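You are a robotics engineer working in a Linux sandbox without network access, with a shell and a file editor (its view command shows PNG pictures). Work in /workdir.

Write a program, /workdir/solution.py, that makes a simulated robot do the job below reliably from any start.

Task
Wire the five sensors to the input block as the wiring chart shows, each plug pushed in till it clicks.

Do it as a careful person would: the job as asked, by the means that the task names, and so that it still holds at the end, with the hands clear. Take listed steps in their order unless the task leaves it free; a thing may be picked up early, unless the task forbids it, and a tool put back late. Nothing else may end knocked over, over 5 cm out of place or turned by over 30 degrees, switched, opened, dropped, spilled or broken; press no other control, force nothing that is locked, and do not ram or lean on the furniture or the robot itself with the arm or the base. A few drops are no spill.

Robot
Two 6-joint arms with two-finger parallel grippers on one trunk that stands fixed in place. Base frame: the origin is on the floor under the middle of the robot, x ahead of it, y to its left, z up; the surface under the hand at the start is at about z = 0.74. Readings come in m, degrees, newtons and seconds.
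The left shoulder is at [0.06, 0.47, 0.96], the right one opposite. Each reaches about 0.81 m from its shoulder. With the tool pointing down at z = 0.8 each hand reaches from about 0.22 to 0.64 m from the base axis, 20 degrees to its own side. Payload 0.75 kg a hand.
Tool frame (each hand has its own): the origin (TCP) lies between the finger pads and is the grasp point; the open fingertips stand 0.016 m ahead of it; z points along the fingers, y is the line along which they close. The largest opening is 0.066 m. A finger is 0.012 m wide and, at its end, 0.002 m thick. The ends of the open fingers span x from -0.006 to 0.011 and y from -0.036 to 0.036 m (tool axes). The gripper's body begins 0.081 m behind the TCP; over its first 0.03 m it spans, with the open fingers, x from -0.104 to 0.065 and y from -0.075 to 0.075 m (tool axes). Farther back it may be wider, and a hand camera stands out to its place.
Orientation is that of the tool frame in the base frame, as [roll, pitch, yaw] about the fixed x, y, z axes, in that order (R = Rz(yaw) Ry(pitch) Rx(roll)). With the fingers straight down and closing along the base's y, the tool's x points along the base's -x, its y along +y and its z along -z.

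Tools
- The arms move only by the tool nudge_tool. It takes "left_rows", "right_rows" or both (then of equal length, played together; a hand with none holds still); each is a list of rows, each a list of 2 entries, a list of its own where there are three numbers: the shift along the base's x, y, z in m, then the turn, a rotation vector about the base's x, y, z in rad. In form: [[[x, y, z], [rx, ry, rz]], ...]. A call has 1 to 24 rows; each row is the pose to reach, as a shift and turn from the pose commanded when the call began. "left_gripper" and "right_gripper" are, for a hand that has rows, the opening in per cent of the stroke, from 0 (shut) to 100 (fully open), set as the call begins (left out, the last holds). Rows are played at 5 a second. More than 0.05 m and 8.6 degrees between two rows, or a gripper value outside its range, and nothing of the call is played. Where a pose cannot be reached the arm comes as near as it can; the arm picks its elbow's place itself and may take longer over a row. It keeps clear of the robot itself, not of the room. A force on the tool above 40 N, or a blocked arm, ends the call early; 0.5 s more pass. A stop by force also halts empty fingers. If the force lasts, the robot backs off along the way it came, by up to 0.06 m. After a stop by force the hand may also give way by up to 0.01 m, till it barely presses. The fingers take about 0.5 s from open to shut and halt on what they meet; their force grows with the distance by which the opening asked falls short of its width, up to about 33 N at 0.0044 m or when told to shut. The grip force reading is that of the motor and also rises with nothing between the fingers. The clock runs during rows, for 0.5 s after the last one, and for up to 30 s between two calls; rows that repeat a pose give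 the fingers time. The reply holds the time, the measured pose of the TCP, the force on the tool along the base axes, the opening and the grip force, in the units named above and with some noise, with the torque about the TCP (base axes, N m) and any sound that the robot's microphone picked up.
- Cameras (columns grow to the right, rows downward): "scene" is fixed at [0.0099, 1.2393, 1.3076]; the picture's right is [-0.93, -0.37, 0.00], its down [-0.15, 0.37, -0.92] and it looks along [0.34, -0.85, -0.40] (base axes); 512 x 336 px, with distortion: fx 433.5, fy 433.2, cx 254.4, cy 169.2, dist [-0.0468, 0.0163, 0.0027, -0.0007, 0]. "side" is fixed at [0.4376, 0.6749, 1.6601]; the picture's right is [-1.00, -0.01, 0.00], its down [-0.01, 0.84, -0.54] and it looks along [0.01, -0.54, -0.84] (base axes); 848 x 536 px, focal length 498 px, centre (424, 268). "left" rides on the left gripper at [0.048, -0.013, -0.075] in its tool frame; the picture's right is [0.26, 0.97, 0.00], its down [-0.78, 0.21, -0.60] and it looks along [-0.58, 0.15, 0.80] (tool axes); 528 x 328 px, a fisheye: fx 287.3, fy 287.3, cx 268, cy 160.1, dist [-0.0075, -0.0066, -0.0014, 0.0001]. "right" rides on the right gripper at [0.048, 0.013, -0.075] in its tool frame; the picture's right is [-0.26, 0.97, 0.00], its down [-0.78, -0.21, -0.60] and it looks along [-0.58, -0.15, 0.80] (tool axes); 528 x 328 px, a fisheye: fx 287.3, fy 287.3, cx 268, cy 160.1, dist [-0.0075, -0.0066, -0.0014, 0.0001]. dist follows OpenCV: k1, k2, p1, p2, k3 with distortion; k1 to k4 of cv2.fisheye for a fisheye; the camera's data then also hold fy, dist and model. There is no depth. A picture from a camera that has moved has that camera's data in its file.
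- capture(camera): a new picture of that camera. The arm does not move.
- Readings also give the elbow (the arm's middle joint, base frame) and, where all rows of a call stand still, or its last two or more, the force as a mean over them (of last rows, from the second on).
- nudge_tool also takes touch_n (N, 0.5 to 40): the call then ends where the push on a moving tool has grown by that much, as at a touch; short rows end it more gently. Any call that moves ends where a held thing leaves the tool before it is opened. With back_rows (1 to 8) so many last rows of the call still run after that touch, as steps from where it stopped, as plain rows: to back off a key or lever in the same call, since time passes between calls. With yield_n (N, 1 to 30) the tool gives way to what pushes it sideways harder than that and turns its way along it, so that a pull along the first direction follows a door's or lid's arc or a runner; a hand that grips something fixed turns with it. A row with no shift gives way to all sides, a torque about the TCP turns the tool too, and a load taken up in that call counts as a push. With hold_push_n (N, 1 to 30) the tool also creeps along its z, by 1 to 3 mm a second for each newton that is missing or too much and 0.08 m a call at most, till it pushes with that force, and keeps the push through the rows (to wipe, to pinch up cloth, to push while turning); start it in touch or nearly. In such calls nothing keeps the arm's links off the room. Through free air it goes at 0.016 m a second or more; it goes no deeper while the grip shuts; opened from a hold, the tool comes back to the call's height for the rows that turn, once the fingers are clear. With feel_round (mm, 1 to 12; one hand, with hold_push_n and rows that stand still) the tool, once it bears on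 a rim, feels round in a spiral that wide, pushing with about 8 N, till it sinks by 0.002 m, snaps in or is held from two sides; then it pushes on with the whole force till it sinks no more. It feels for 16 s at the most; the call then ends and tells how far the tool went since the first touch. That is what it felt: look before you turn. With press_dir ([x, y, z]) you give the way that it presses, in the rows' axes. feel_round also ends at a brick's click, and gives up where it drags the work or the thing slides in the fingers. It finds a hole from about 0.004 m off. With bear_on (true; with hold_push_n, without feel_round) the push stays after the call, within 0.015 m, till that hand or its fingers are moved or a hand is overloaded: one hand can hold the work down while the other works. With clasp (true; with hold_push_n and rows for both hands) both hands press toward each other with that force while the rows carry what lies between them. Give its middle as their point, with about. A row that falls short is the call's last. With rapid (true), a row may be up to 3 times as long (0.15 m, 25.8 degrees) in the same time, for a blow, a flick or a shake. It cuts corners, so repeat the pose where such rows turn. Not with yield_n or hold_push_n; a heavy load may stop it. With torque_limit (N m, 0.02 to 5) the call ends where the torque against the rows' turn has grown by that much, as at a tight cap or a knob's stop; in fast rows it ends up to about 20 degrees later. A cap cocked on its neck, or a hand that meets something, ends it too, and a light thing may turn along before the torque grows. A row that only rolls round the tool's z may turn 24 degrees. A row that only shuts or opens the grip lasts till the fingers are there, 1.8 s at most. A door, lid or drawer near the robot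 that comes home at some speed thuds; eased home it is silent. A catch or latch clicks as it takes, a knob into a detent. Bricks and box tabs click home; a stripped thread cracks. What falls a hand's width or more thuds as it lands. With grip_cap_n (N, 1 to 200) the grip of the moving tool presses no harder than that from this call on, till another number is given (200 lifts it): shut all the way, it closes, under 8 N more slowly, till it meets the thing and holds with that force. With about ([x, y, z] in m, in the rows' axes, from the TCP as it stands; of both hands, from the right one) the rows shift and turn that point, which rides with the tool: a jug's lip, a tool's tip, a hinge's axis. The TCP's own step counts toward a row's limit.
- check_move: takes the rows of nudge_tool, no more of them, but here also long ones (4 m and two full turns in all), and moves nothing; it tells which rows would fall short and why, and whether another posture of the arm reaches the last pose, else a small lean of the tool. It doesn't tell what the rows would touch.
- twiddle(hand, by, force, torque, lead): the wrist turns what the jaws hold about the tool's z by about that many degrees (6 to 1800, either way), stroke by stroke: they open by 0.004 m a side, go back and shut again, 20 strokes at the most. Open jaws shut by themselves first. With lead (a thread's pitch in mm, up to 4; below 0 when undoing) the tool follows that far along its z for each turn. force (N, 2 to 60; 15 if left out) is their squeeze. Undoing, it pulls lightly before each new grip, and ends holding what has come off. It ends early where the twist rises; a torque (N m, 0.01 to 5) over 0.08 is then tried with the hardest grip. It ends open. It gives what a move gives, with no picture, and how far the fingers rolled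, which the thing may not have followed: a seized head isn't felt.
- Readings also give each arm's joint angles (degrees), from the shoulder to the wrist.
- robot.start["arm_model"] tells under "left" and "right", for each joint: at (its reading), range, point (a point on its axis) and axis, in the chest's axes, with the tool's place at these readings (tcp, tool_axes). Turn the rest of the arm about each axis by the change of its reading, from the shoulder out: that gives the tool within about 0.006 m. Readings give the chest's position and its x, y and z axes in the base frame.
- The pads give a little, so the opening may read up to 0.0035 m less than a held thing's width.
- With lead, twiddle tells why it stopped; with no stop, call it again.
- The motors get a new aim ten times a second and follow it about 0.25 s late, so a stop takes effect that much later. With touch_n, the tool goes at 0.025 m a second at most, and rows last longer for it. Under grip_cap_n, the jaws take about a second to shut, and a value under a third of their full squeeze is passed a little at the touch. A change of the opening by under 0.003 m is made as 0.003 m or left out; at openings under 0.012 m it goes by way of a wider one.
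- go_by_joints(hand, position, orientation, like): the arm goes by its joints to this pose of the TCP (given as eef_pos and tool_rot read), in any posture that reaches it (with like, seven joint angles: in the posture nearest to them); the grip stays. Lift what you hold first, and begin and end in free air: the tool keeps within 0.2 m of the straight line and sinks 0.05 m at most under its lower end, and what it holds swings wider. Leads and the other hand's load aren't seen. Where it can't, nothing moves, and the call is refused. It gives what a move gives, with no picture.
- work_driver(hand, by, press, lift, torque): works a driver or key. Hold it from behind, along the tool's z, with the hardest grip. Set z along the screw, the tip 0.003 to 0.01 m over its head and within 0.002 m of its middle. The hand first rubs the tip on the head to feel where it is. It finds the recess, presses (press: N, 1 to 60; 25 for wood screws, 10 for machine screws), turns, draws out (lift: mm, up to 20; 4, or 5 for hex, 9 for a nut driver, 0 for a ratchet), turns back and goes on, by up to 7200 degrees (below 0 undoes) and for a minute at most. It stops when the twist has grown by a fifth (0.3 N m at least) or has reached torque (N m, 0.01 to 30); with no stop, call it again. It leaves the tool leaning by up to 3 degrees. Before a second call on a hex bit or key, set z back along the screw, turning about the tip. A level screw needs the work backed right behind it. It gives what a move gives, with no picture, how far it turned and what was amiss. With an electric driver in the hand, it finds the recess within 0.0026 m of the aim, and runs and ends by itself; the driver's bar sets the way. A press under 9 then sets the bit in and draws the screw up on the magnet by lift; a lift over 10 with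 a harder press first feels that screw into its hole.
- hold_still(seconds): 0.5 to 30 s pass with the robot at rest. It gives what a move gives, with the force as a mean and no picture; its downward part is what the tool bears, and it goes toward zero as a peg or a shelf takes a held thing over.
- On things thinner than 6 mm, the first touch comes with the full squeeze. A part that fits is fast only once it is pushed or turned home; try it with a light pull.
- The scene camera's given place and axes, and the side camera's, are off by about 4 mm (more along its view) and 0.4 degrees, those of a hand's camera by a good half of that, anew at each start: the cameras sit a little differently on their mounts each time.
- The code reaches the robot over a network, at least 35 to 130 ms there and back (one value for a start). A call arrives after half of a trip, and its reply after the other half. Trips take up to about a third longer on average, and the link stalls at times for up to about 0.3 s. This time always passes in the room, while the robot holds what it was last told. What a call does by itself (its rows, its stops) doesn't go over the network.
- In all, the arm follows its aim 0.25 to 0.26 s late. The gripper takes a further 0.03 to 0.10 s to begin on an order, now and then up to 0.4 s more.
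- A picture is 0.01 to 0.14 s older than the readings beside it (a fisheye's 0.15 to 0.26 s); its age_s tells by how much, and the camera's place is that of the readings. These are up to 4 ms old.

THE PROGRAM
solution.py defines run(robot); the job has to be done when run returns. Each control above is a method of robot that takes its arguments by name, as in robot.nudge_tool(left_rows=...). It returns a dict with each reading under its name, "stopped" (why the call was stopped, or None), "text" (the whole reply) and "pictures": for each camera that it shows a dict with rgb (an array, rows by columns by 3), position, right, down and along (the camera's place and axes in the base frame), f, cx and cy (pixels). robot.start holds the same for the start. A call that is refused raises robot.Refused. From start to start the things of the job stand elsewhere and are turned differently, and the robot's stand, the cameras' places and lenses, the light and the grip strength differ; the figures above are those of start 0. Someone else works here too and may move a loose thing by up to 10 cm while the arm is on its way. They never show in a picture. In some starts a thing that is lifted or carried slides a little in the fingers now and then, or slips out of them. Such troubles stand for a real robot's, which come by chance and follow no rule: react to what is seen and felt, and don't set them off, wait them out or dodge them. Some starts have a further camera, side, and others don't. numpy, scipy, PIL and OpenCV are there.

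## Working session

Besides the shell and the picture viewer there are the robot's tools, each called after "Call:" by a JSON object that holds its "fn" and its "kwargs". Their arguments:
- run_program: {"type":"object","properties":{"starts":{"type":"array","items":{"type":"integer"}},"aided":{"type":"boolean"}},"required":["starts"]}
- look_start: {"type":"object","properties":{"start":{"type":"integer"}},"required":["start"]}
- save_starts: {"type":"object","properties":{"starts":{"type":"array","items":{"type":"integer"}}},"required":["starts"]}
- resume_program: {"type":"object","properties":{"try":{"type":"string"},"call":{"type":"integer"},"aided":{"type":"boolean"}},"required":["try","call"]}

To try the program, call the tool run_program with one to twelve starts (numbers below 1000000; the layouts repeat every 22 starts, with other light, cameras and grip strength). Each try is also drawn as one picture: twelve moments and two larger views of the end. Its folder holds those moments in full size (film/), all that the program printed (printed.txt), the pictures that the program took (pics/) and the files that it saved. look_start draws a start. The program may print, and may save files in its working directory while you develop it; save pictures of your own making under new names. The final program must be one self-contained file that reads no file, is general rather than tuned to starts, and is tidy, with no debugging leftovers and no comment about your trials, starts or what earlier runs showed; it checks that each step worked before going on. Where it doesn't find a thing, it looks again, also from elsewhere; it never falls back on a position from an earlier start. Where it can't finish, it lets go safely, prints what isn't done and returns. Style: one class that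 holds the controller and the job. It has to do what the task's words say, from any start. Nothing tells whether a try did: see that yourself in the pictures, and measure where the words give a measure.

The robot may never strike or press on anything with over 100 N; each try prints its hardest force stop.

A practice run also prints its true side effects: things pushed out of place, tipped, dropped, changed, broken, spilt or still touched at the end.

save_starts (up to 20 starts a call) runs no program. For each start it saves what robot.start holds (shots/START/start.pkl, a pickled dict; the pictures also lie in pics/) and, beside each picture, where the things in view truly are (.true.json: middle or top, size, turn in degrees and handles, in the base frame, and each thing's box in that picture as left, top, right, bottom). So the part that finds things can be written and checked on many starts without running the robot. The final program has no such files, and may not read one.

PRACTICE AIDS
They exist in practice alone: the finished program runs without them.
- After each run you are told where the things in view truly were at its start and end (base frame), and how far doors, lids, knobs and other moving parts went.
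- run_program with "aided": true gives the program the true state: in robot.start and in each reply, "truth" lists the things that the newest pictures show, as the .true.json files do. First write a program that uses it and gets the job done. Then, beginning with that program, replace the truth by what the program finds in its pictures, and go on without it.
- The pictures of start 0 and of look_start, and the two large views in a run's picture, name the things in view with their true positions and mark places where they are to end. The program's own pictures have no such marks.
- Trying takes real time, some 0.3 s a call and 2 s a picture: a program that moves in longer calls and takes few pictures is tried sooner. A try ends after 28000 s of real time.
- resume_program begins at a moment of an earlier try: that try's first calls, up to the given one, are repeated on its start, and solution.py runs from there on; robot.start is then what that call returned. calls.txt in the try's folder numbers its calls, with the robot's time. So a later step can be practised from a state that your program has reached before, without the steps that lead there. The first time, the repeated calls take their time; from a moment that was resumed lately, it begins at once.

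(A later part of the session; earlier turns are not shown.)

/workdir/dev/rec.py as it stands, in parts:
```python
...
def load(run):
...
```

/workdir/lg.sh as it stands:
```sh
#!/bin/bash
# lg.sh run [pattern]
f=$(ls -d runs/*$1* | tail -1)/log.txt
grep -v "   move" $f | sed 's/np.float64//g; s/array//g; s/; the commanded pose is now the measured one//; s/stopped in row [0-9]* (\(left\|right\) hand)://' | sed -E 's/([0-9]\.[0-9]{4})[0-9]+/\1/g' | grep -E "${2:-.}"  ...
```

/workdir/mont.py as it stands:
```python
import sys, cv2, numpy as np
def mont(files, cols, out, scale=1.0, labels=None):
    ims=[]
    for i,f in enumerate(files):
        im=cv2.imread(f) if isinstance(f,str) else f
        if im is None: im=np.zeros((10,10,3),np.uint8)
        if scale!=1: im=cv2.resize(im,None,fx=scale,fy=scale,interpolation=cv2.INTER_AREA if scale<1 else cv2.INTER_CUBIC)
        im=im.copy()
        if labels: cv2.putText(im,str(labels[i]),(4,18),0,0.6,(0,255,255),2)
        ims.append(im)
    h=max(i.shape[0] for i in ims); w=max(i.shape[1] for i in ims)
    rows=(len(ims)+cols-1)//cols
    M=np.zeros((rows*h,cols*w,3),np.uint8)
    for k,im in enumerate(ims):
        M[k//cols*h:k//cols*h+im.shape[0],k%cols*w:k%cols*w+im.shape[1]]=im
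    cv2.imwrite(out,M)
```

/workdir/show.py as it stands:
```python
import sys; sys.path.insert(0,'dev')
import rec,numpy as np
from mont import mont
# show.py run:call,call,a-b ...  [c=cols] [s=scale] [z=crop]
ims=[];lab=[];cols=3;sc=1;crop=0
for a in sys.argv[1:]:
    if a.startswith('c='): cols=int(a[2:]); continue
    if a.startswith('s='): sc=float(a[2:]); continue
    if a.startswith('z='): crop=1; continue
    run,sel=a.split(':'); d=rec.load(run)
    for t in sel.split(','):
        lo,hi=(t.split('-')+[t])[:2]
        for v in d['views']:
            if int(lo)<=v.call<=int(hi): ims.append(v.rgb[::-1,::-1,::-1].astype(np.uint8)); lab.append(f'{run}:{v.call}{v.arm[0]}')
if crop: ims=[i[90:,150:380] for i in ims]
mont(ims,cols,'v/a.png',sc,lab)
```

```bash
cd /workdir; ./lg.sh 016_start21 "=====|pick|lowest|tug|LAY|MISSED|stray|TROUBLE|try|survey" 210 | head -130
```

```text
[35] ===== AIR 1
[43] survey left [(0.492, 0.556, 92, (0.92)), (0.525, 0.522, 93, (0.92)), (0.403, 0.447, 93, (0.91)), (0.584, 0.426, 90, (0.9)), (0.483, 0.484, 90, (0.79))]
[43] survey right [(0.541, -0.227, -90, (0.91)), (0.488, -0.172, -87, (0.9)), (0.519, -0.133, -90, (0.9)), (0.435, -0.209, -87, (0.9)), (0.598, -0.083, -80, (0.82))]
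[45] pick left (([0.5831, 0.4264, 0.747 ]), 91, (0.92)) (0.0, (0.57), (([ 91.,  10., -12.]), (0.024)))
[53]   lowest -0.0003 gap 0.0121 [-9.  0.  8.]
[61] survey right [(0.543, -0.202, -92, (0.9)), (0.518, -0.133, -90, (0.9)), (0.488, -0.172, -87, (0.9)), (0.435, -0.21, -87, (0.9)), (0.594, -0.083, -81, (0.8))]
[61] tug [((0.0255), (0.656))]
[63] pick right (([ 0.5431, -0.2014,  0.747 ]), -93, (0.93)) (0.0, (3.0), (([-93.,   0.,   0.]), (0.024)))
[69]   lowest -0.0007 gap 0.0118 [-9. -5.  4.]
[73] LAY DOWN right [ 0.47  -0.217  0.765]
[84] survey right [(0.519, -0.133, -90, (0.9)), (0.469, -0.22, -88, (0.9)), (0.489, -0.172, -88, (0.9)), (0.435, -0.209, -87, (0.9)), (0.594, -0.084, -81, (0.83))]
[84] stray right [ 0.469 -0.218  0.747] [ 0.469 -0.22   0.747]
[86] pick right (([ 0.4697, -0.2203,  0.747 ]), -88, (0.92)) (0.0, (0.0), (([-88.,  30.,   0.]), (0.024)))
[92]   lowest -0.0006 gap 0.0118 [-4. -1.  9.]
[100] LAY DOWN left [0.431 0.503 0.765]
[111] survey left [(0.524, 0.523, 93, (0.93)), (0.432, 0.512, 99, (0.93)), (0.488, 0.557, 92, (0.92)), (0.404, 0.448, 93, (0.91)), (0.483, 0.484, 90, (0.79))]
[111] stray left [0.43  0.504 0.747] [0.432 0.512 0.747]
[113] pick left (([0.431 , 0.5119, 0.747 ]), 99, (0.94)) (0.0, (0.0), (([99., 10.,  0.]), (0.024)))
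[122]   lowest -0.0004 gap 0.0192 [-2. -0.  8.]
[122] MISSED left 0.0192
[130] survey left [(0.428, 0.512, 101, (0.93)), (0.487, 0.557, 93, (0.93)), (0.523, 0.522, 93, (0.93)), (0.403, 0.447, 93, (0.91)), (0.483, 0.485, 90, (0.79))]
[135] survey left [(0.428, 0.512, 101, (0.93)), (0.487, 0.557, 93, (0.92)), (0.524, 0.522, 93, (0.92)), (0.403, 0.447, 93, (0.91)), (0.483, 0.485, 90, (0.78))]
[135] tug []
[140] survey left [(0.488, 0.557, 92, (0.93)), (0.428, 0.512, 101, (0.92)), (0.524, 0.522, 93, (0.92)), (0.404, 0.447, 93, (0.92)), (0.483, 0.484, 90, (0.78))]
[140] tug []
[145] survey left [(0.488, 0.557, 92, (0.93)), (0.427, 0.512, 104, (0.92)), (0.523, 0.523, 93, (0.92)), (0.403, 0.448, 93, (0.91)), (0.483, 0.484, 90, (0.78))]
[145] tug []
[150] survey left [(0.435, 0.492, 102, (0.93)), (0.488, 0.557, 92, (0.93)), (0.524, 0.522, 93, (0.92)), (0.403, 0.447, 93, (0.91)), (0.484, 0.484, 90, (0.79))]
[150] tug [((0.0193), (0.643))]
[152] pick left (([0.4345, 0.4929, 0.747 ]), 102, (0.94)) ((0.0), (0.0), (([102.,  10.,   0.]), (0.024)))
[160]   lowest -0.0002 gap 0.0149 [-3.  0.  9.]
[160] MISSED left 0.0149
[168] survey left [(0.439, 0.468, 101, (0.93)), (0.488, 0.556, 93, (0.92)), (0.523, 0.522, 93, (0.92)), (0.403, 0.447, 93, (0.92)), (0.483, 0.485, 90, (0.78))]
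[168] tug [((0.0241), (0.649))]
[170] pick left (([0.4383, 0.4688, 0.747 ]), 100, (0.94)) ((0.0), (0.0), (([100.,  10.,   0.]), (0.024)))
[178]   lowest -0.0002 gap 0.0118 [-9. -2. 23.]
[195] try left [0. 0.] [0.1 0.2] True
[205] try right [0. 0.] [ 0.1 -0.4] True
[207] ===== BEAM 2
[216] survey left [(0.488, 0.557, 92, (0.93)), (0.523, 0.522, 93, (0.92)), (0.403, 0.447, 93, (0.91)), (0.483, 0.484, 90, (0.79))]
[216] survey right [(0.519, -0.133, -89, (0.91)), (0.435, -0.207, -84, (0.9)), (0.488, -0.172, -87, (0.9)), (0.595, -0.084, -81, (0.84))]
[218] pick right (([ 0.5192, -0.133 ,  0.747 ]), -90, (0.93)) (0.0, (1.1), (([-90.,  17.,  12.]), (0.024)))
[224]   lowest -0.0006 gap 0.0124 [8. 9. 4.]
[231] survey left [(0.488, 0.556, 92, (0.92)), (0.524, 0.523, 93, (0.92)), (0.403, 0.447, 93, (0.91)), (0.483, 0.485, 90, (0.78))]
[231] tug []
[236] survey left [(0.525, 0.519, 91, (0.93)), (0.488, 0.556, 93, (0.92)), (0.403, 0.448, 93, (0.91)), (0.484, 0.484, 90, (0.79))]
[236] tug []
[241] survey left [(0.525, 0.513, 90, (0.93)), (0.487, 0.557, 92, (0.92)), (0.402, 0.448, 93, (0.92)), (0.483, 0.484, 90, (0.78))]
[241] tug [((0.0061), (0.654))]
[246] survey left [(0.487, 0.557, 92, (0.93)), (0.403, 0.447, 93, (0.92)), (0.526, 0.484, 89, (0.91)), (0.481, 0.471, 91, (0.84))]
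[246] tug [((0.0282), (0.656)), ((0.013), (0.641)), ((-0.0003), (0.656))]
[248] pick left (([0.5255, 0.4839, 0.747 ]), 89, (0.93)) (0.0, (0.0), (([89., 10.,  0.]), (0.024)))
[255]   lowest -0.0002 gap 0.0118 [-12.   0.  11.]
[274] try left [0. 0.] [0.5 0. ] True
[284] try right [ 0.  -0.2] [-0.3 -0.2] False
[296] try right [1. 0.] [-0.3 -0.3] True
[298] ===== SPEED 3
[307] survey left [(0.487, 0.558, 93, (0.93)), (0.403, 0.448, 93, (0.91)), (0.479, 0.472, 91, (0.84))]
[307] survey right [(0.462, -0.185, -92, (0.9)), (0.434, -0.206, -85, (0.89)), (0.595, -0.084, -81, (0.84))]
[309] pick right (([ 0.5975, -0.0859,  0.747 ]), -77, (0.79)) ((3.52), (7.26), (([-77.,   0.,  24.]), (0.0205)))
[311] MISSED right 0.0205
[321] survey left [(0.488, 0.559, 92, (0.93)), (0.403, 0.447, 93, (0.91)), (0.48, 0.472, 91, (0.84))]
[321] survey right [(0.462, -0.185, -93, (0.9)), (0.435, -0.207, -84, (0.89)), (0.595, -0.084, -82, (0.85))]
[323] pick left (([0.4023, 0.4482, 0.747 ]), 93, (0.93)) ((0.0), (0.0), (([93., 10.,  0.]), (0.024)))
[330]   lowest -0.0002 gap 0.0124 [-6. -2. 20.]
[337] survey right [(0.462, -0.185, -92, (0.91)), (0.431, -0.18, -82, (0.9)), (0.594, -0.084, -82, (0.82))]
[337] tug [((0.0265), (0.656))]
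[339] pick right (([ 0.4303, -0.1802,  0.747 ]), -82, (0.92)) ((0.0), (0.0), (([-82.,  24.,   0.]), (0.024)))
[345]   lowest -0.0009 gap 0.0124 [-3. -3.  7.]
[363] try left [0.2 0. ] [ 0.  -0.7] True
[374] try right [ 1.  -0.2] [ 0.1 -0.8] True
[376] ===== GUARD 4
[384] survey left [(0.488, 0.558, 92, (0.93)), (0.48, 0.471, 91, (0.83))]
[384] survey right [(0.46, -0.187, -92, (0.91)), (0.598, -0.084, -78, (0.76))]
[386] pick right (([ 0.4619, -0.1852,  0.747 ]), -92, (0.92)) (0.0, (0.0), (([-92.,  17.,   0.]), (0.024)))
[392]   lowest -0.0009 gap 0.0118 [3. 3. 9.]
[399] survey left [(0.488, 0.559, 92, (0.93)), (0.477, 0.447, 86, (0.84))]
[399] tug [((0.0239), (0.658))]
[401] pick left (([0.4758, 0.4471, 0.747 ]), 87, (0.87)) ((0.25), (0.0), (([87., 10.,  0.]), (0.0205)))
[410]   lowest -0.0006 gap 0.0149 [-0. -0.  4.]
[410] MISSED left 0.0149
[418] survey left [(0.488, 0.558, 93, (0.93)), (0.473, 0.413, 88, (0.8))]
[418] tug [((0.0339), (0.654))]
[431] survey left [(0.487, 0.559, 93, (0.93)), (0.468, 0.383, 89, (0.68))]
[431] tug [((0.0302), (0.654))]
[433] pick left (([0.4672, 0.3856, 0.747 ]), 88, (0.66)) ((3.52), (0.0), (([88., 10.,  0.]), (0.0205)))
[442]   lowest 0.0005 gap 0.0121 [-1. -0. 22.]
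[450] LAY DOWN left [0.431 0.503 0.765]
[460] survey left [(0.488, 0.556, 97, (0.93)), (0.497, 0.477, 51, (0.89))]
[460] stray left [0.478 0.446 0.747] [0.497 0.477 0.747]
[462] pick left (([0.4955, 0.4782, 0.747 ]), 51, (0.9)) ((0.12), (0.0), (([51., 10.,  0.]), (0.024)))
[471]   lowest -0.0003 gap 0.0118 [-15.  -1.  22.]
[493] try left [0.2 0. ] [ 0.5 -0.5] False
[496] LAY DOWN left [0.431 0.503 0.765]
[507] survey left [(0.51, 0.554, 82, (0.92)), (0.434, 0.505, 92, (0.92))]
[507] stray left [0.431 0.503 0.747] [0.434 0.505 0.747]
[509] pick left (([0.433, 0.505, 0.747]), 92, (0.93)) ((0.0), (0.0), (([92., 10.,  0.]), (0.024)))
[518]   lowest -0.0005 gap 0.0118 [2. 0. 4.]
[536] try left [-0.2  0.5] [0.5 0.1] True
[548] try right [ 0.8 -0.8] [-0.3 -0.9] True
[550] ===== DISC 6
[566] survey left [(0.509, 0.556, 82, (0.92))]
[566] survey right [(0.593, -0.069, 100, (0.74))]
[568] pick left (([0.5083, 0.5549, 0.747 ]), 82, (0.94)) (0.0, (0.0), (([82., 10.,  0.]), (0.024)))
[576]   lowest -0.0005 gap 0.0127 [-12.  -3.  18.]
[583] survey right [(0.592, -0.065, -77, (0.82))]
[583] tug []
[596] survey right []
[596] tug []
[609] survey right [(0.578, -0.002, -77, (0.71))]
[609] tug []
[616] survey right [(0.572, 0.026, -76, (0.75))]
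[616] tug [((0.0279), (0.651))]
[629] survey right [(0.565, 0.058, -77, (0.7))]
[629] tug [((0.0323), (0.651))]
[649] survey left [(0.455, 0.702, 89, (0.92))]
[649] survey right [(0.565, 0.059, -77, (0.7))]
[651] pick left (([0.4558, 0.7008, 0.747 ]), 88, (0.93)) ((2.0), (0.0), (([88., 10.,  0.]), (0.024)))
[657]   lowest -0.0004 gap 0.0124 [-3. -2.  6.]
[666] survey right [(0.56, 0.085, -76, (0.8))]
[666] tug [((0.0253), (0.653))]
[684] survey left [(0.455, 0.729, 93, (0.92))]
[684] survey right [(0.56, 0.085, -76, (0.8))]
[686] pick left (([0.4547, 0.729 , 0.747 ]), 92, (0.93)) ((2.0), (0.0), (([92., 10.,  0.]), (0.024)))
[692]   lowest -0.0005 gap 0.0124 [-4. -2.  5.]
[701] survey right [(0.553, 0.11, -76, (0.87))]
[701] tug [((0.0257), (0.653))]
[723] survey left [(0.459, 0.74, -83, (0.67))]
[723] survey right [(0.553, 0.11, -76, (0.87))]
[726] pick left (([0.4571, 0.7416, 0.747 ]), -83, (0.7)) ((0.0), (0.0), (([-83.,  10.,   0.]), (0.024)))
```

```bash
cd /workdir; cat > dev/fz.py <<'EOF'
import sys,pickle,glob,numpy as np
run,hand,a,b=sys.argv[1],sys.argv[2],int(sys.argv[3]),int(sys.argv[4])
d=pickle.load(open(sorted(glob.glob('runs/*'+run))[-1]+'/rec.pkl','rb'))
for i in range(a,b+1):
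    n,k,r=d['log'][i-1]
    if n!='nudge_tool' or hand+'_rows' not in k: continue
    rows=k[hand+'_rows']; print(i,len(rows),(np.array(rows[-1][0])*1e3).round(1),k.get('touch_n',''),k.get(hand+'_gripper',''),'->',(np.array(r[hand+'_eef_pos'])*1e3).round(1),np.round(r[hand+'_ft_force']),r[hand+'_finger_gap'],(r['stopped'] or '')[:70],r.get('heard') or '')
EOF
python3 dev/fz.py 016_start21 left 114 124; python3 dev/fz.py 016_start21 left 171 180;  python3 dev/fz.py 016_start21 left 510 519; grep -n "deeper" runs/016_start*/log.txt | cut -d: -f1,3 | awk '{print $1,$3}' | sed 's/runs.016_//; s/.log.txt//' | tr '\n' ' '
```

```text
114 8 [-13.4 -19.7 -52. ]  36.36363636363636 -> [431.3 501.3 828.6] [1. 0. 3.] 0.0242  
115 4 [  0.5   6.7 -38.5] 20  -> [431.4 505.6 789.8] [2. 0. 3.] 0.0242  
116 5 [ -0.5   4.3 -17.8] 20  -> [430.9 510.2 772.6] [ 2. -1.  3.] 0.0242  
117 4 [ -0.1   1.4 -10.6] 20  -> [430.2 512.2 761.7] [ 0. -0.  4.] 0.0242  
118 3 [ 1.3  0.4 -5.4] 20  -> [431.7 512.4 758.2] [-2. -1. 11.] 0.0245  
119 3 [-0.5  0.4 -2.7] 20  -> [432.  512.5 758.1] [-2. -2. 17.] 0.0248  
120 3 [-0.6  0.4 -2.7] 20  -> [432.5 512.8 758. ] [-4. -3. 23.] 0.0251  
121 3 [-0.5  0.4 -2.6] 20  -> [432.8 512.9 757.8] [-5. -3. 32.] 0.0254  
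122 2 [0. 0. 0.]  0.0 -> [430.1 512.1 758.1] [-2. -0.  8.] 0.0192 stopped in row 1 (left hand): the force on the tool passed its limit a 
123 2 [0. 0. 0.]  36.36363636363636 -> [430.2 512.1 758.3] [ 2. -1.  1.] 0.0242  
124 5 [ 4.5 -6.6 40.1]   -> [429.1 507.4 789.8] [ 0.  1. -5.] 0.0242  
171 8 [ -7.  -19.8 -48.9]  36.36363636363636 -> [441.4 457.8 828.1] [-7.  2.  0.] 0.0239  
172 4 [ -6.3   7.9 -40.9] 20  -> [437.9 463.9 790.4] [ 1. -0.  3.] 0.0239  
173 5 [  4.4   2.8 -16.8] 20  -> [439.3 466.6 772.6] [-2.  0.  4.] 0.0239  
174 4 [ -4.6   2.5 -12.2] 20  -> [438.  468.8 761.9] [ 2. -0.  3.] 0.0239  
175 3 [ 5.7  0.5 -3.8] 20  -> [437.8 469.9 757.9] [-9. -2. 12.] 0.0229  
176 3 [-1.6  0.6 -3.1] 20  -> [438.7 470.  757.8] [-12.  -1.  18.] 0.0223  
177 3 [-1.6  0.5 -3.1] 20  -> [438.8 470.  757.7] [-8. -0. 22.] 0.0226  
178 2 [0. 0. 0.]  0.0 -> [438.8 470.  757.7] [-9. -2. 23.] 0.0118  
180 4 [ 8.6 -6.  32. ]  0 -> [441.2 468.1 771.3] [ 1.  0. -6.] 0.0118  
510 8 [-13.9 -17.7 -51. ]  36.36363636363636 -> [432.1 494.5 828.6] [-1. -0.  2.] 0.0245  
511 4 [ -0.    6.7 -38.5] 20  -> [431.7 499.5 790.4] [ 1. -0.  3.] 0.0245  
512 5 [  6.4   3.4 -16. ] 20  -> [432.5 503.2 772.8] [-6. -0.  4.] 0.0245  
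513 4 [ -4.2   1.5 -12.7] 20  -> [434.2 504.8 762.7] [1. 0. 3.] 0.0245  
514 3 [-2.3  0.9 -7. ] 20  -> [433.  505.2 758. ] [ 0.  0. 13.] 0.0248  
515 3 [ 0.4  0.4 -2.3] 20  -> [433.1 505.2 757.9] [-2. -2. 15.] 0.0248  
516 3 [ 0.4  0.4 -2.3] 20  -> [433.4 505.3 757.8] [-8. -3. 24.] 0.0251  
517 3 [ 0.4  0.4 -2.3] 20  -> [433.9 505.4 757.5] [-10.  -3.  29.] 0.0257  
518 2 [0. 0. 0.]  0.0 -> [432.6 505.2 758. ] [2. 0. 4.] 0.0118 stopped in row 1 (left hand): the force on the tool passed its limit a 
start13:[113] 0.0011 start13:[114] 0.0008 start13:[115] 0.0007 start21:[51] -0.0001 start21:[118] 0.0001 start21:[119] 0.0 start21:[120] -0.0001 start21:[157] 0.0001 start21:[158] -0.0 start21:[175] -0.0001 start21:[176] -0.0001 start21:[253] -0.0001 start21:[328] -0.0001 start21:[406] 0.0001 start21:[407] -0.0001 start21:[408] -0.0002 start21:[438] 0.0016 start21:[439] 0.0013 start21:[440] 0.001 start21:[467] 0.0001 start21:[468] 0.0 start21:[469] -0.0002 start21:[514] 0.0 start21:[515] -0.0001 start21:[516] -0.0002 start21:[573] 0.0001 start21:[574] -0.0001 start9:[131] -0.0001 
```

```bash
cd /workdir; ./lg.sh 016_start13 "pick|lowest|place|firm|push|try|LAY" 150 | awk -F'[][]' '$2>375 && $2<435 || $2>478'; python3 dev/fz.py 016_start13 right 405 416
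```

```text
[381]   lowest -0.0012 gap 0.0119 [ 0. -2. 12.]
[382]   place [-1.5  4.1 10.9] ends [0.2 0.1]
[389] firm left [0.1 0.1] 0.0119
[390] firm right [0.2 0.2] 0.0119
[391] push left 3 0.033   [-34.6   0.6  -0.6] [-0.2 -0.3  0.1] [-6.  1.  1.]
[392] push left 3 0.0305   [-30.3   0.8   0.2] [ 0.3  0.1 -0.3] [-7.  2.  2.]
[393] push left 3 0.028   [-27.2  -0.1  -0.3] [ 0.3  0.1 -0.3] [-7.  1.  0.]
[394] push left 3 0   [-23.3   0.4  -0.3] [ 0.1 -0.2  0.2] [-10.   4.   4.]
[395] push left 3 5   [-22.1   0.7  -0.3] [-0.2 -0.4  0.2] [-14.   3.   1.]
[396] push left 3 10   [-21.3   0.6  -0.4] [-0.3 -0.2  0.1] [-17.   2.  -2.]
[397] push left 3 14   [-20.2   0.6  -0.4] [-0.1 -0.2  0.2] [-19.   2.  -1.]
[398] push left 3 18   [-19.1   0.6  -0.1] [-0.1 -0.2  0.2] [-28.   3.  -0.]
[399] push left 3 22  snap [-15.2   0.8   0.6] [-0.5  0.4  0.1] [-29.   3.  -4.]
[400] try left [-0.2  0. ] [-0.7 -0.3] True
[403] push right 5 0.033   [-35.   -0.9  -0.1] [-0.3 -0.3 -0.1] [-0.  0.  1.]
[404] push right 5 0.0305   [-33.4  -1.   -0.4] [-0.3  0.  -0. ] [-7. -4.  1.]
[405] push right 5 0.028   [-27.8  -1.3   1. ] [-0.3  0.2  0.2] [-8. -6.  1.]
[406] push right 5 0   [-23.3  -1.4   1.4] [ 0.1 -0.3 -0.2] [-11.  -7.   2.]
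[407] push right 5 5   [-21.5  -1.7   1.1] [0.4 0.  0. ] [-7. -2.  2.]
[408] push right 5 10   [-19.4  -1.8   0.9] [ 0.5  0.2 -0.1] [-14.  -3.   2.]
[409] push right 5 14   [-17.4  -2.    1.1] [ 0.   0.2 -0.3] [-21.  -4.   2.]
[410] push right 5 18   [-17.1  -2.    1.1] [-0.4  0.2 -0.4] [-27.  -5.   3.]
[411] push right 5 22   [-17.1  -2.3   1.1] [-0.4  0.2 -0.4] [-36.  -9.   2.]
[412] push right 5 26  the force on the tool passed   [-17.2  -1.2   1.1] [-0.4  0.2 -0.4] [6. 5. 5.]
[413] push right 5 30  the force on the tool passed   [-17.3  -1.2   1.1] [-0.2 -0.1 -0.7] [2. 2. 4.]
[414] push right 5 33  the force on the tool passed   [-17.3  -1.2   1. ] [-0.2  0.1 -0.9] [6. 5. 3.]
[415] try right [0.8 0.5] [0.7 1. ] False
[418] firm right [0.4 0.2] 0.0119
[419] push right 5 0.033   [-34.   -2.6  -0.8] [ 0.4 -0.   0.2] [-8. -6.  2.]
[420] push right 5 0.0305   [-30.4  -2.   -0.2] [0.1 0.1 0. ] [-7. -4.  1.]
[421] push right 5 0.028   [-28.2  -0.4  -0.7] [0.  0.1 0. ] [-8. -6.  1.]
[422] push right 5 0   [-24.1  -1.3  -0.7] [ 0.1 -0.1 -0.2] [-11.  -6.   2.]
[423] push right 5 5   [-22.3  -1.9  -0.4] [ 0.4 -0.1 -0.1] [-12.  -4.   1.]
[424] push right 5 10   [-20.1  -2.2  -0.7] [ 0.4  0.2 -0.2] [-16.  -5.  -1.]
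[425] push right 5 14   [-17.9  -1.8  -0.5] [-0.1  0.2 -0.3] [-22.  -6.  -0.]
[426] push right 5 18   [-17.7  -1.8  -0.6] [-0.4  0.2 -0.3] [-29.  -7.   1.]
[427] push right 5 22  the force on the tool passed   [-17.8  -1.   -0.7] [-0.4  0.1 -0.4] [2. 2. 4.]
[428] push right 5 26  the force on the tool passed   [-17.7  -1.1  -0.8] [-0.3  0.2 -0.6] [6. 5. 4.]
[429] push right 5 30  the force on the tool passed   [-17.8  -1.1  -0.8] [-0.2  0.2 -0.7] [6. 5. 4.]
[430] push right 5 33  the force on the tool passed   [-17.7  -1.1  -0.9] [-0.2  0.3 -0.8] [6. 6. 4.]
[431] try right [ 1.5 -0.2] [-0.2 -0.7] False
[434] firm right [0.2 0.5] 0.0119
[479] pick right (([ 0.3132, -0.2145,  0.747 ]), -74, (0.94)) (0.0, (0.0), (([-74.,  10.,   0.]), (0.024)))
[485]   lowest -0.0019 gap 0.0119 [-2.  1.  6.]
[486]   place [ 0.4 -0.8 10.6] ends [-0.5 -0.9]
[492] firm right [0.1 0.1] 0.0119
[493] push right 5 0.033   [-32.   -0.8   1.6] [ 0.2  0.1 -0.2] [-7. -5.  1.]
[494] push right 5 0.0305   [-30.5   0.3   0.8] [ 0.2  0.1 -0.2] [-7. -6.  1.]
[495] push right 5 0.028   [-27.3   0.3   0.6] [-0.1 -0.3 -0.2] [-8. -6.  1.]
[496] push right 5 0   [-24.1   0.7   0.5] [-0.3 -0.4 -0.2] [-2. -0.  3.]
[497] push right 5 5   [-21.2  -1.2   0.2] [-0.2 -0.2 -0.2] [-7. -1.  0.]
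[498] push right 5 10   [-18.8  -1.4   0.4] [-0.1  0.  -0.1] [-18.  -7.  -0.]
[499] push right 5 14  snap [-15.2  -1.7   0.1] [ 0.1  0.2 -0.1] [-21.  -6.  -2.]
[500] try right [-0.8  0.8] [0.8 0.2] True
405 4 [ 3.3 -0.9 -0.2]   -> [ 487.3 -153.9  799.6] [-8. -6.  1.] 0.0119  
406 5 [ 5.9 -0.1 -0.3]   -> [ 491.9 -154.1  799.9] [-11.  -7.   2.] 0.0119  
407 5 [10.7 -8.5  3.3]   -> [ 493.6 -154.5  799.7] [-7. -2.  2.] 0.0119  
408 5 [12.  -8.9  3.4]   -> [ 495.7 -154.5  799.5] [-14.  -3.   2.] 0.0119  
409 5 [10.2 -7.5  2.8]   -> [ 497.7 -154.8  799.7] [-21.  -4.   2.] 0.0119  
410 5 [ 9.9 -7.8  2.9]   -> [ 498.  -154.8  799.7] [-27.  -5.   3.] 0.0119  
411 5 [ 8.1 -7.8  2.9]   -> [ 498.  -155.1  799.7] [-36.  -9.   2.] 0.0119  
412 5 [ 7.7 -7.9  2.9]   -> [ 497.9 -154.   799.7] [6. 5. 5.] 0.0119 stopped in row 3 (right hand): the force on the tool passed its limit  
413 5 [ 63.3 -58.7  16.4]   -> [ 497.9 -154.   799.7] [2. 2. 4.] 0.0119 stopped in row 4 (right hand): the force on the tool passed its limit  
414 5 [ 68.8 -64.9  18.6]   -> [ 497.9 -153.9  799.7] [6. 5. 3.] 0.0119 stopped in row 5 (right hand): the force on the tool passed its limit  
415 4 [0. 0. 0.]   -> [ 497.8 -153.9  799.7] [6. 5. 2.] 0.0119  
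416 6 [-33.3   2.    2.6]   -> [ 464.8 -156.   794.8] [ 9.  7. -4.] 0.0119  
```

```bash
cd /workdir; sed -n '/^\[308\]/,/^\[313\]/p' runs/016_start21/log.txt | cut -c1-220; sed -n '/^\[37[0-9]\] pick right/,/^\[388\]/p' runs/016_start13/log.txt | cut -c1-260; ./lg.sh 016_start13 "pick" 170 | tail -4; grep -n "calibrated" -B1 runs/016_start13/log.txt | cut -c1-200;  python3 show.py 016_start21:309 016_start13:390,418 016_start13:492 c=2 s=1.5
```

```text
[308]    move 1 True [('right', [0.586, -0.091, 0.879], [-81.0, -22.0, 12.0], [-4.3, 1.2, 1.0])]  
[309] pick right (array([ 0.5975, -0.0859,  0.747 ]), -77, np.float64(0.79)) (np.float64(3.52), np.float64(7.26), (array([-77.,   0.,  24.]), np.float64(0.0205)))
[310]    move 1 True [('right', [0.56, -0.094, 0.83], [-77.0, 0.0, 24.0], [-1.8, -0.9, -4.9])]  
[311]    move 1 True [('right', [0.576, -0.091, 0.792], [-77.0, 0.0, 24.0], [0.4, -1.1, 6.0])]  
[311] MISSED right 0.0205
[313]    move 1 True [('right', [0.563, -0.095, 0.83], [-77.0, -0.0, 24.0], [-0.5, -1.2, -8.0])]  
[289] pick right (([ 0.3605, -0.2336,  0.747 ]), -82, (0.93)) (0.0, (0.0), (([-82.,  10.,   0.]), (0.024)))
[343] pick right (([ 0.4805, -0.2144,  0.747 ]), -84, (0.93)) (0.0, (0.16), (([-84.,   0.,   0.]), (0.024)))
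[375] pick left (([0.3695, 0.356 , 0.747 ]), 90, (0.77)) ((3.52), (0.0), (([90., 10.,  0.]), (0.0202)))
[479] pick right (([ 0.3132, -0.2145,  0.747 ]), -74, (0.94)) (0.0, (0.0), (([-74.,  10.,   0.]), (0.024)))
25-[27] right 6 [ 0.4994 -0.0427  0.0225] [ 0.   -0.23  0.62  3.71  1.12 -3.53]
26:[27] calibrated left 43 [8, 3] 0.2568114436112978
27:[27] calibrated right 53 [6, 8] 0.15101814066414931
```

View /workdir/v/a.png

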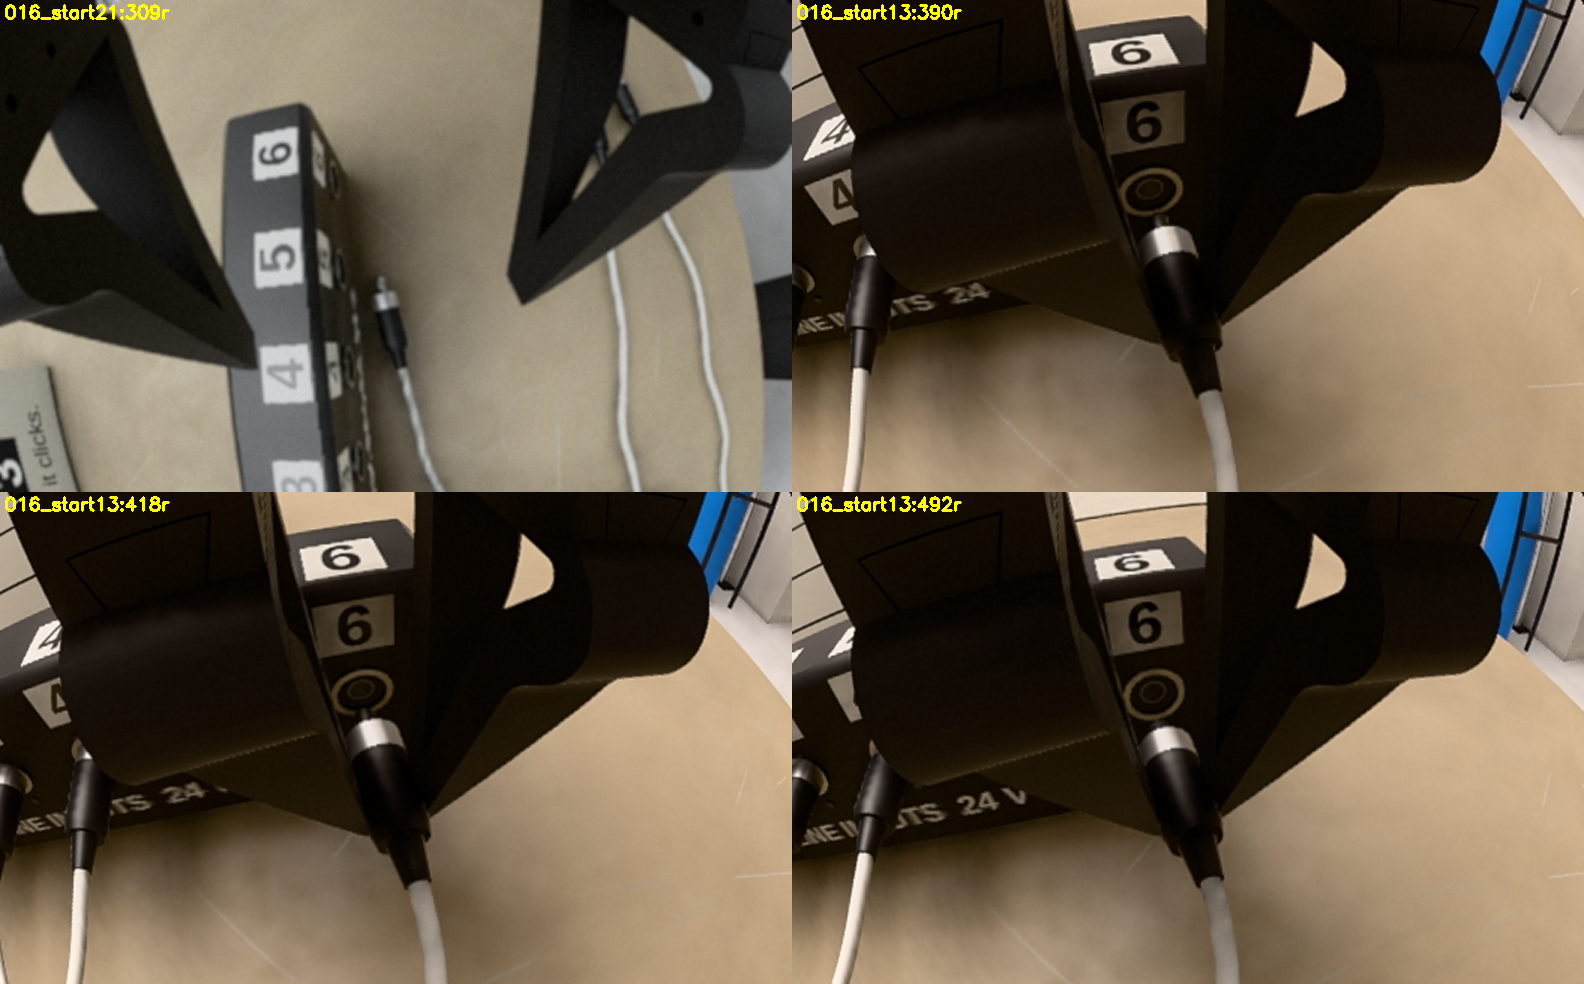

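```bash
cd /workdir; sed -n '/^\[442\]/,/^\[456\]/p' runs/016_start21/log.txt | cut -c1-300;  ./lg.sh 016_start21 "place|firm|push" 150 | awk -F'[][]' '$2>470 && $2<497'; python3 show.py 016_start21:433,443,450,456-460 c=3 s=1
```

```text
[442]   lowest 0.0005 gap 0.0121 [-1. -0. 22.]
[443]   place [ 1.1  7.  10.5] ends [ 6.  -2.2]
[444]    move 1 True [('right', [0.488, -0.242, 0.768], [-92.0, 17.0, -1.0], [2.8, -4.9, -0.4])]  
[445]    move 1 True [('left', [0.474, 0.382, 0.776], [88.0, 10.0, -2.0], [-3.2, 3.5, -9.6])]  
[446]    move 1 True [('left', [0.47, 0.375, 0.826], [88.0, 10.0, -1.0], [-4.8, 3.5, -5.3]), ('right', [0.491, -0.237, 0.826], [-93.0, 18.0, -0.0], [0.8, -0.3, -5.0])]  
[447]    move 1 True [('left', [0.565, 0.444, 0.826], [-0.0, 10.0, 0.0], [-5.7, -6.2, -2.9]), ('right', [0.559, -0.071, 0.826], [1.0, 17.0, 15.0], [-1.0, 0.9, 0.5])]  
[448]    move 1 True [('left', [0.565, 0.444, 0.799], [-0.0, 10.0, 0.0], [0.2, -0.1, -0.1]), ('right', [0.559, -0.071, 0.799], [1.0, 17.0, 15.0], [0.6, -1.3, -1.4])]  
[449]    move 1 True [('left', [0.576, 0.444, 0.799], [-0.0, 10.0, 0.0], [-0.6, -0.4, -0.5]), ('right', [0.57, -0.07, 0.799], [1.0, 17.0, 15.0], [-1.2, 0.7, 0.3])]  
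[450] firm left [-2.4  1.7] 0.0121
[450] LAY DOWN left [0.431 0.503 0.765]
[451]    move 1 True [('left', [0.563, 0.433, 0.826], [-0.0, 10.0, -0.0], [-0.0, 1.9, -3.1]), ('right', [0.557, -0.06, 0.826], [1.0, 17.0, 15.0], [-0.9, -1.3, -7.3])]  
[452]    move 1 False [('left', [0.431, 0.5, 0.826], [90.0, 10.0, 0.0], [45.2, -56.8, 17.1]), ('right', [0.431, -0.111, 0.826], [-90.0, 17.0, 0.0], [24.0, 8.0, 11.8])] stopped in row 19 (left hand): the force on the tool passed its limit at 40 N (the readings are from after the stop); the commanded 
[453]    move 1 True [('left', [0.476, 0.443, 0.76], [73.0, 11.0, -5.0], [4.9, 1.9, 4.9])]  
[455]    move 1 True [('left', [0.472, 0.441, 0.795], [73.0, 11.0, -5.0], [-4.2, 6.0, -4.7])]  
[456]    move 1 True [('left', [0.468, 0.447, 0.82], [74.0, 11.0, -4.0], [-0.7, -1.2, -0.4])]  
[472]   place [5.3 3.  9.4] ends [3.1 5.8]
[479] firm left [-0.1 -0. ] 0.0118
[480] firm right [-0.2  0.3] 0.0118
[481] push left 1 0.033   [-33.1  -0.2  -0.5] [0.1 0.  0.1] [-9. -0.  1.]
[482] push left 1 0.0305   [-30.9  -0.4   0.5] [-0.   0.   0.1] [-10.   1.   1.]
[483] push left 1 0.028   [-28.1  -0.3  -0.5] [-0.  -0.1  0.1] [-11.   0.   2.]
[484] push left 1 0   [-24.6  -0.9  -1.8] [-0.1 -0.4 -0. ] [-12.   0.   2.]
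[485] push left 1 5   [-24.5  -0.9  -2.3] [-0.2 -0.8 -0.2] [-18.  -0.   0.]
[486] push left 1 10   [-24.2  -0.9  -2.8] [-0.1 -0.7 -0.3] [-15.  -1.   0.]
[487] push left 1 14   [-23.7  -0.7  -3.3] [-0.2 -0.6 -0.2] [-20.  -0.  -2.]
[488] push left 1 18   [-19.8  -0.2  -1.5] [-0.2  0.3 -0.3] [-22.  -0.  -2.]
[489] push left 1 22   [-17.9  -0.3  -1.2] [-0.2  0.1 -0.3] [-32.  -0.  -0.]
[490] push left 1 26   [-14.4  -0.3  -0.2] [-0.3  0.5 -0.2] [-31.  -1.  -2.]
[491] push left 1 30 the force on the tool passed i  [-11.7  -0.1   0.5] [ 0.1  0.4 -0.3] [ 3. -0.  5.]
[492] push left 1 33 the force on the tool passed i  [-11.7  -0.1   0.4] [ 0.2  0.3 -0.2] [-4. -1.  5.]
[496] firm left [-4.6 -8.8] 0.0118
```

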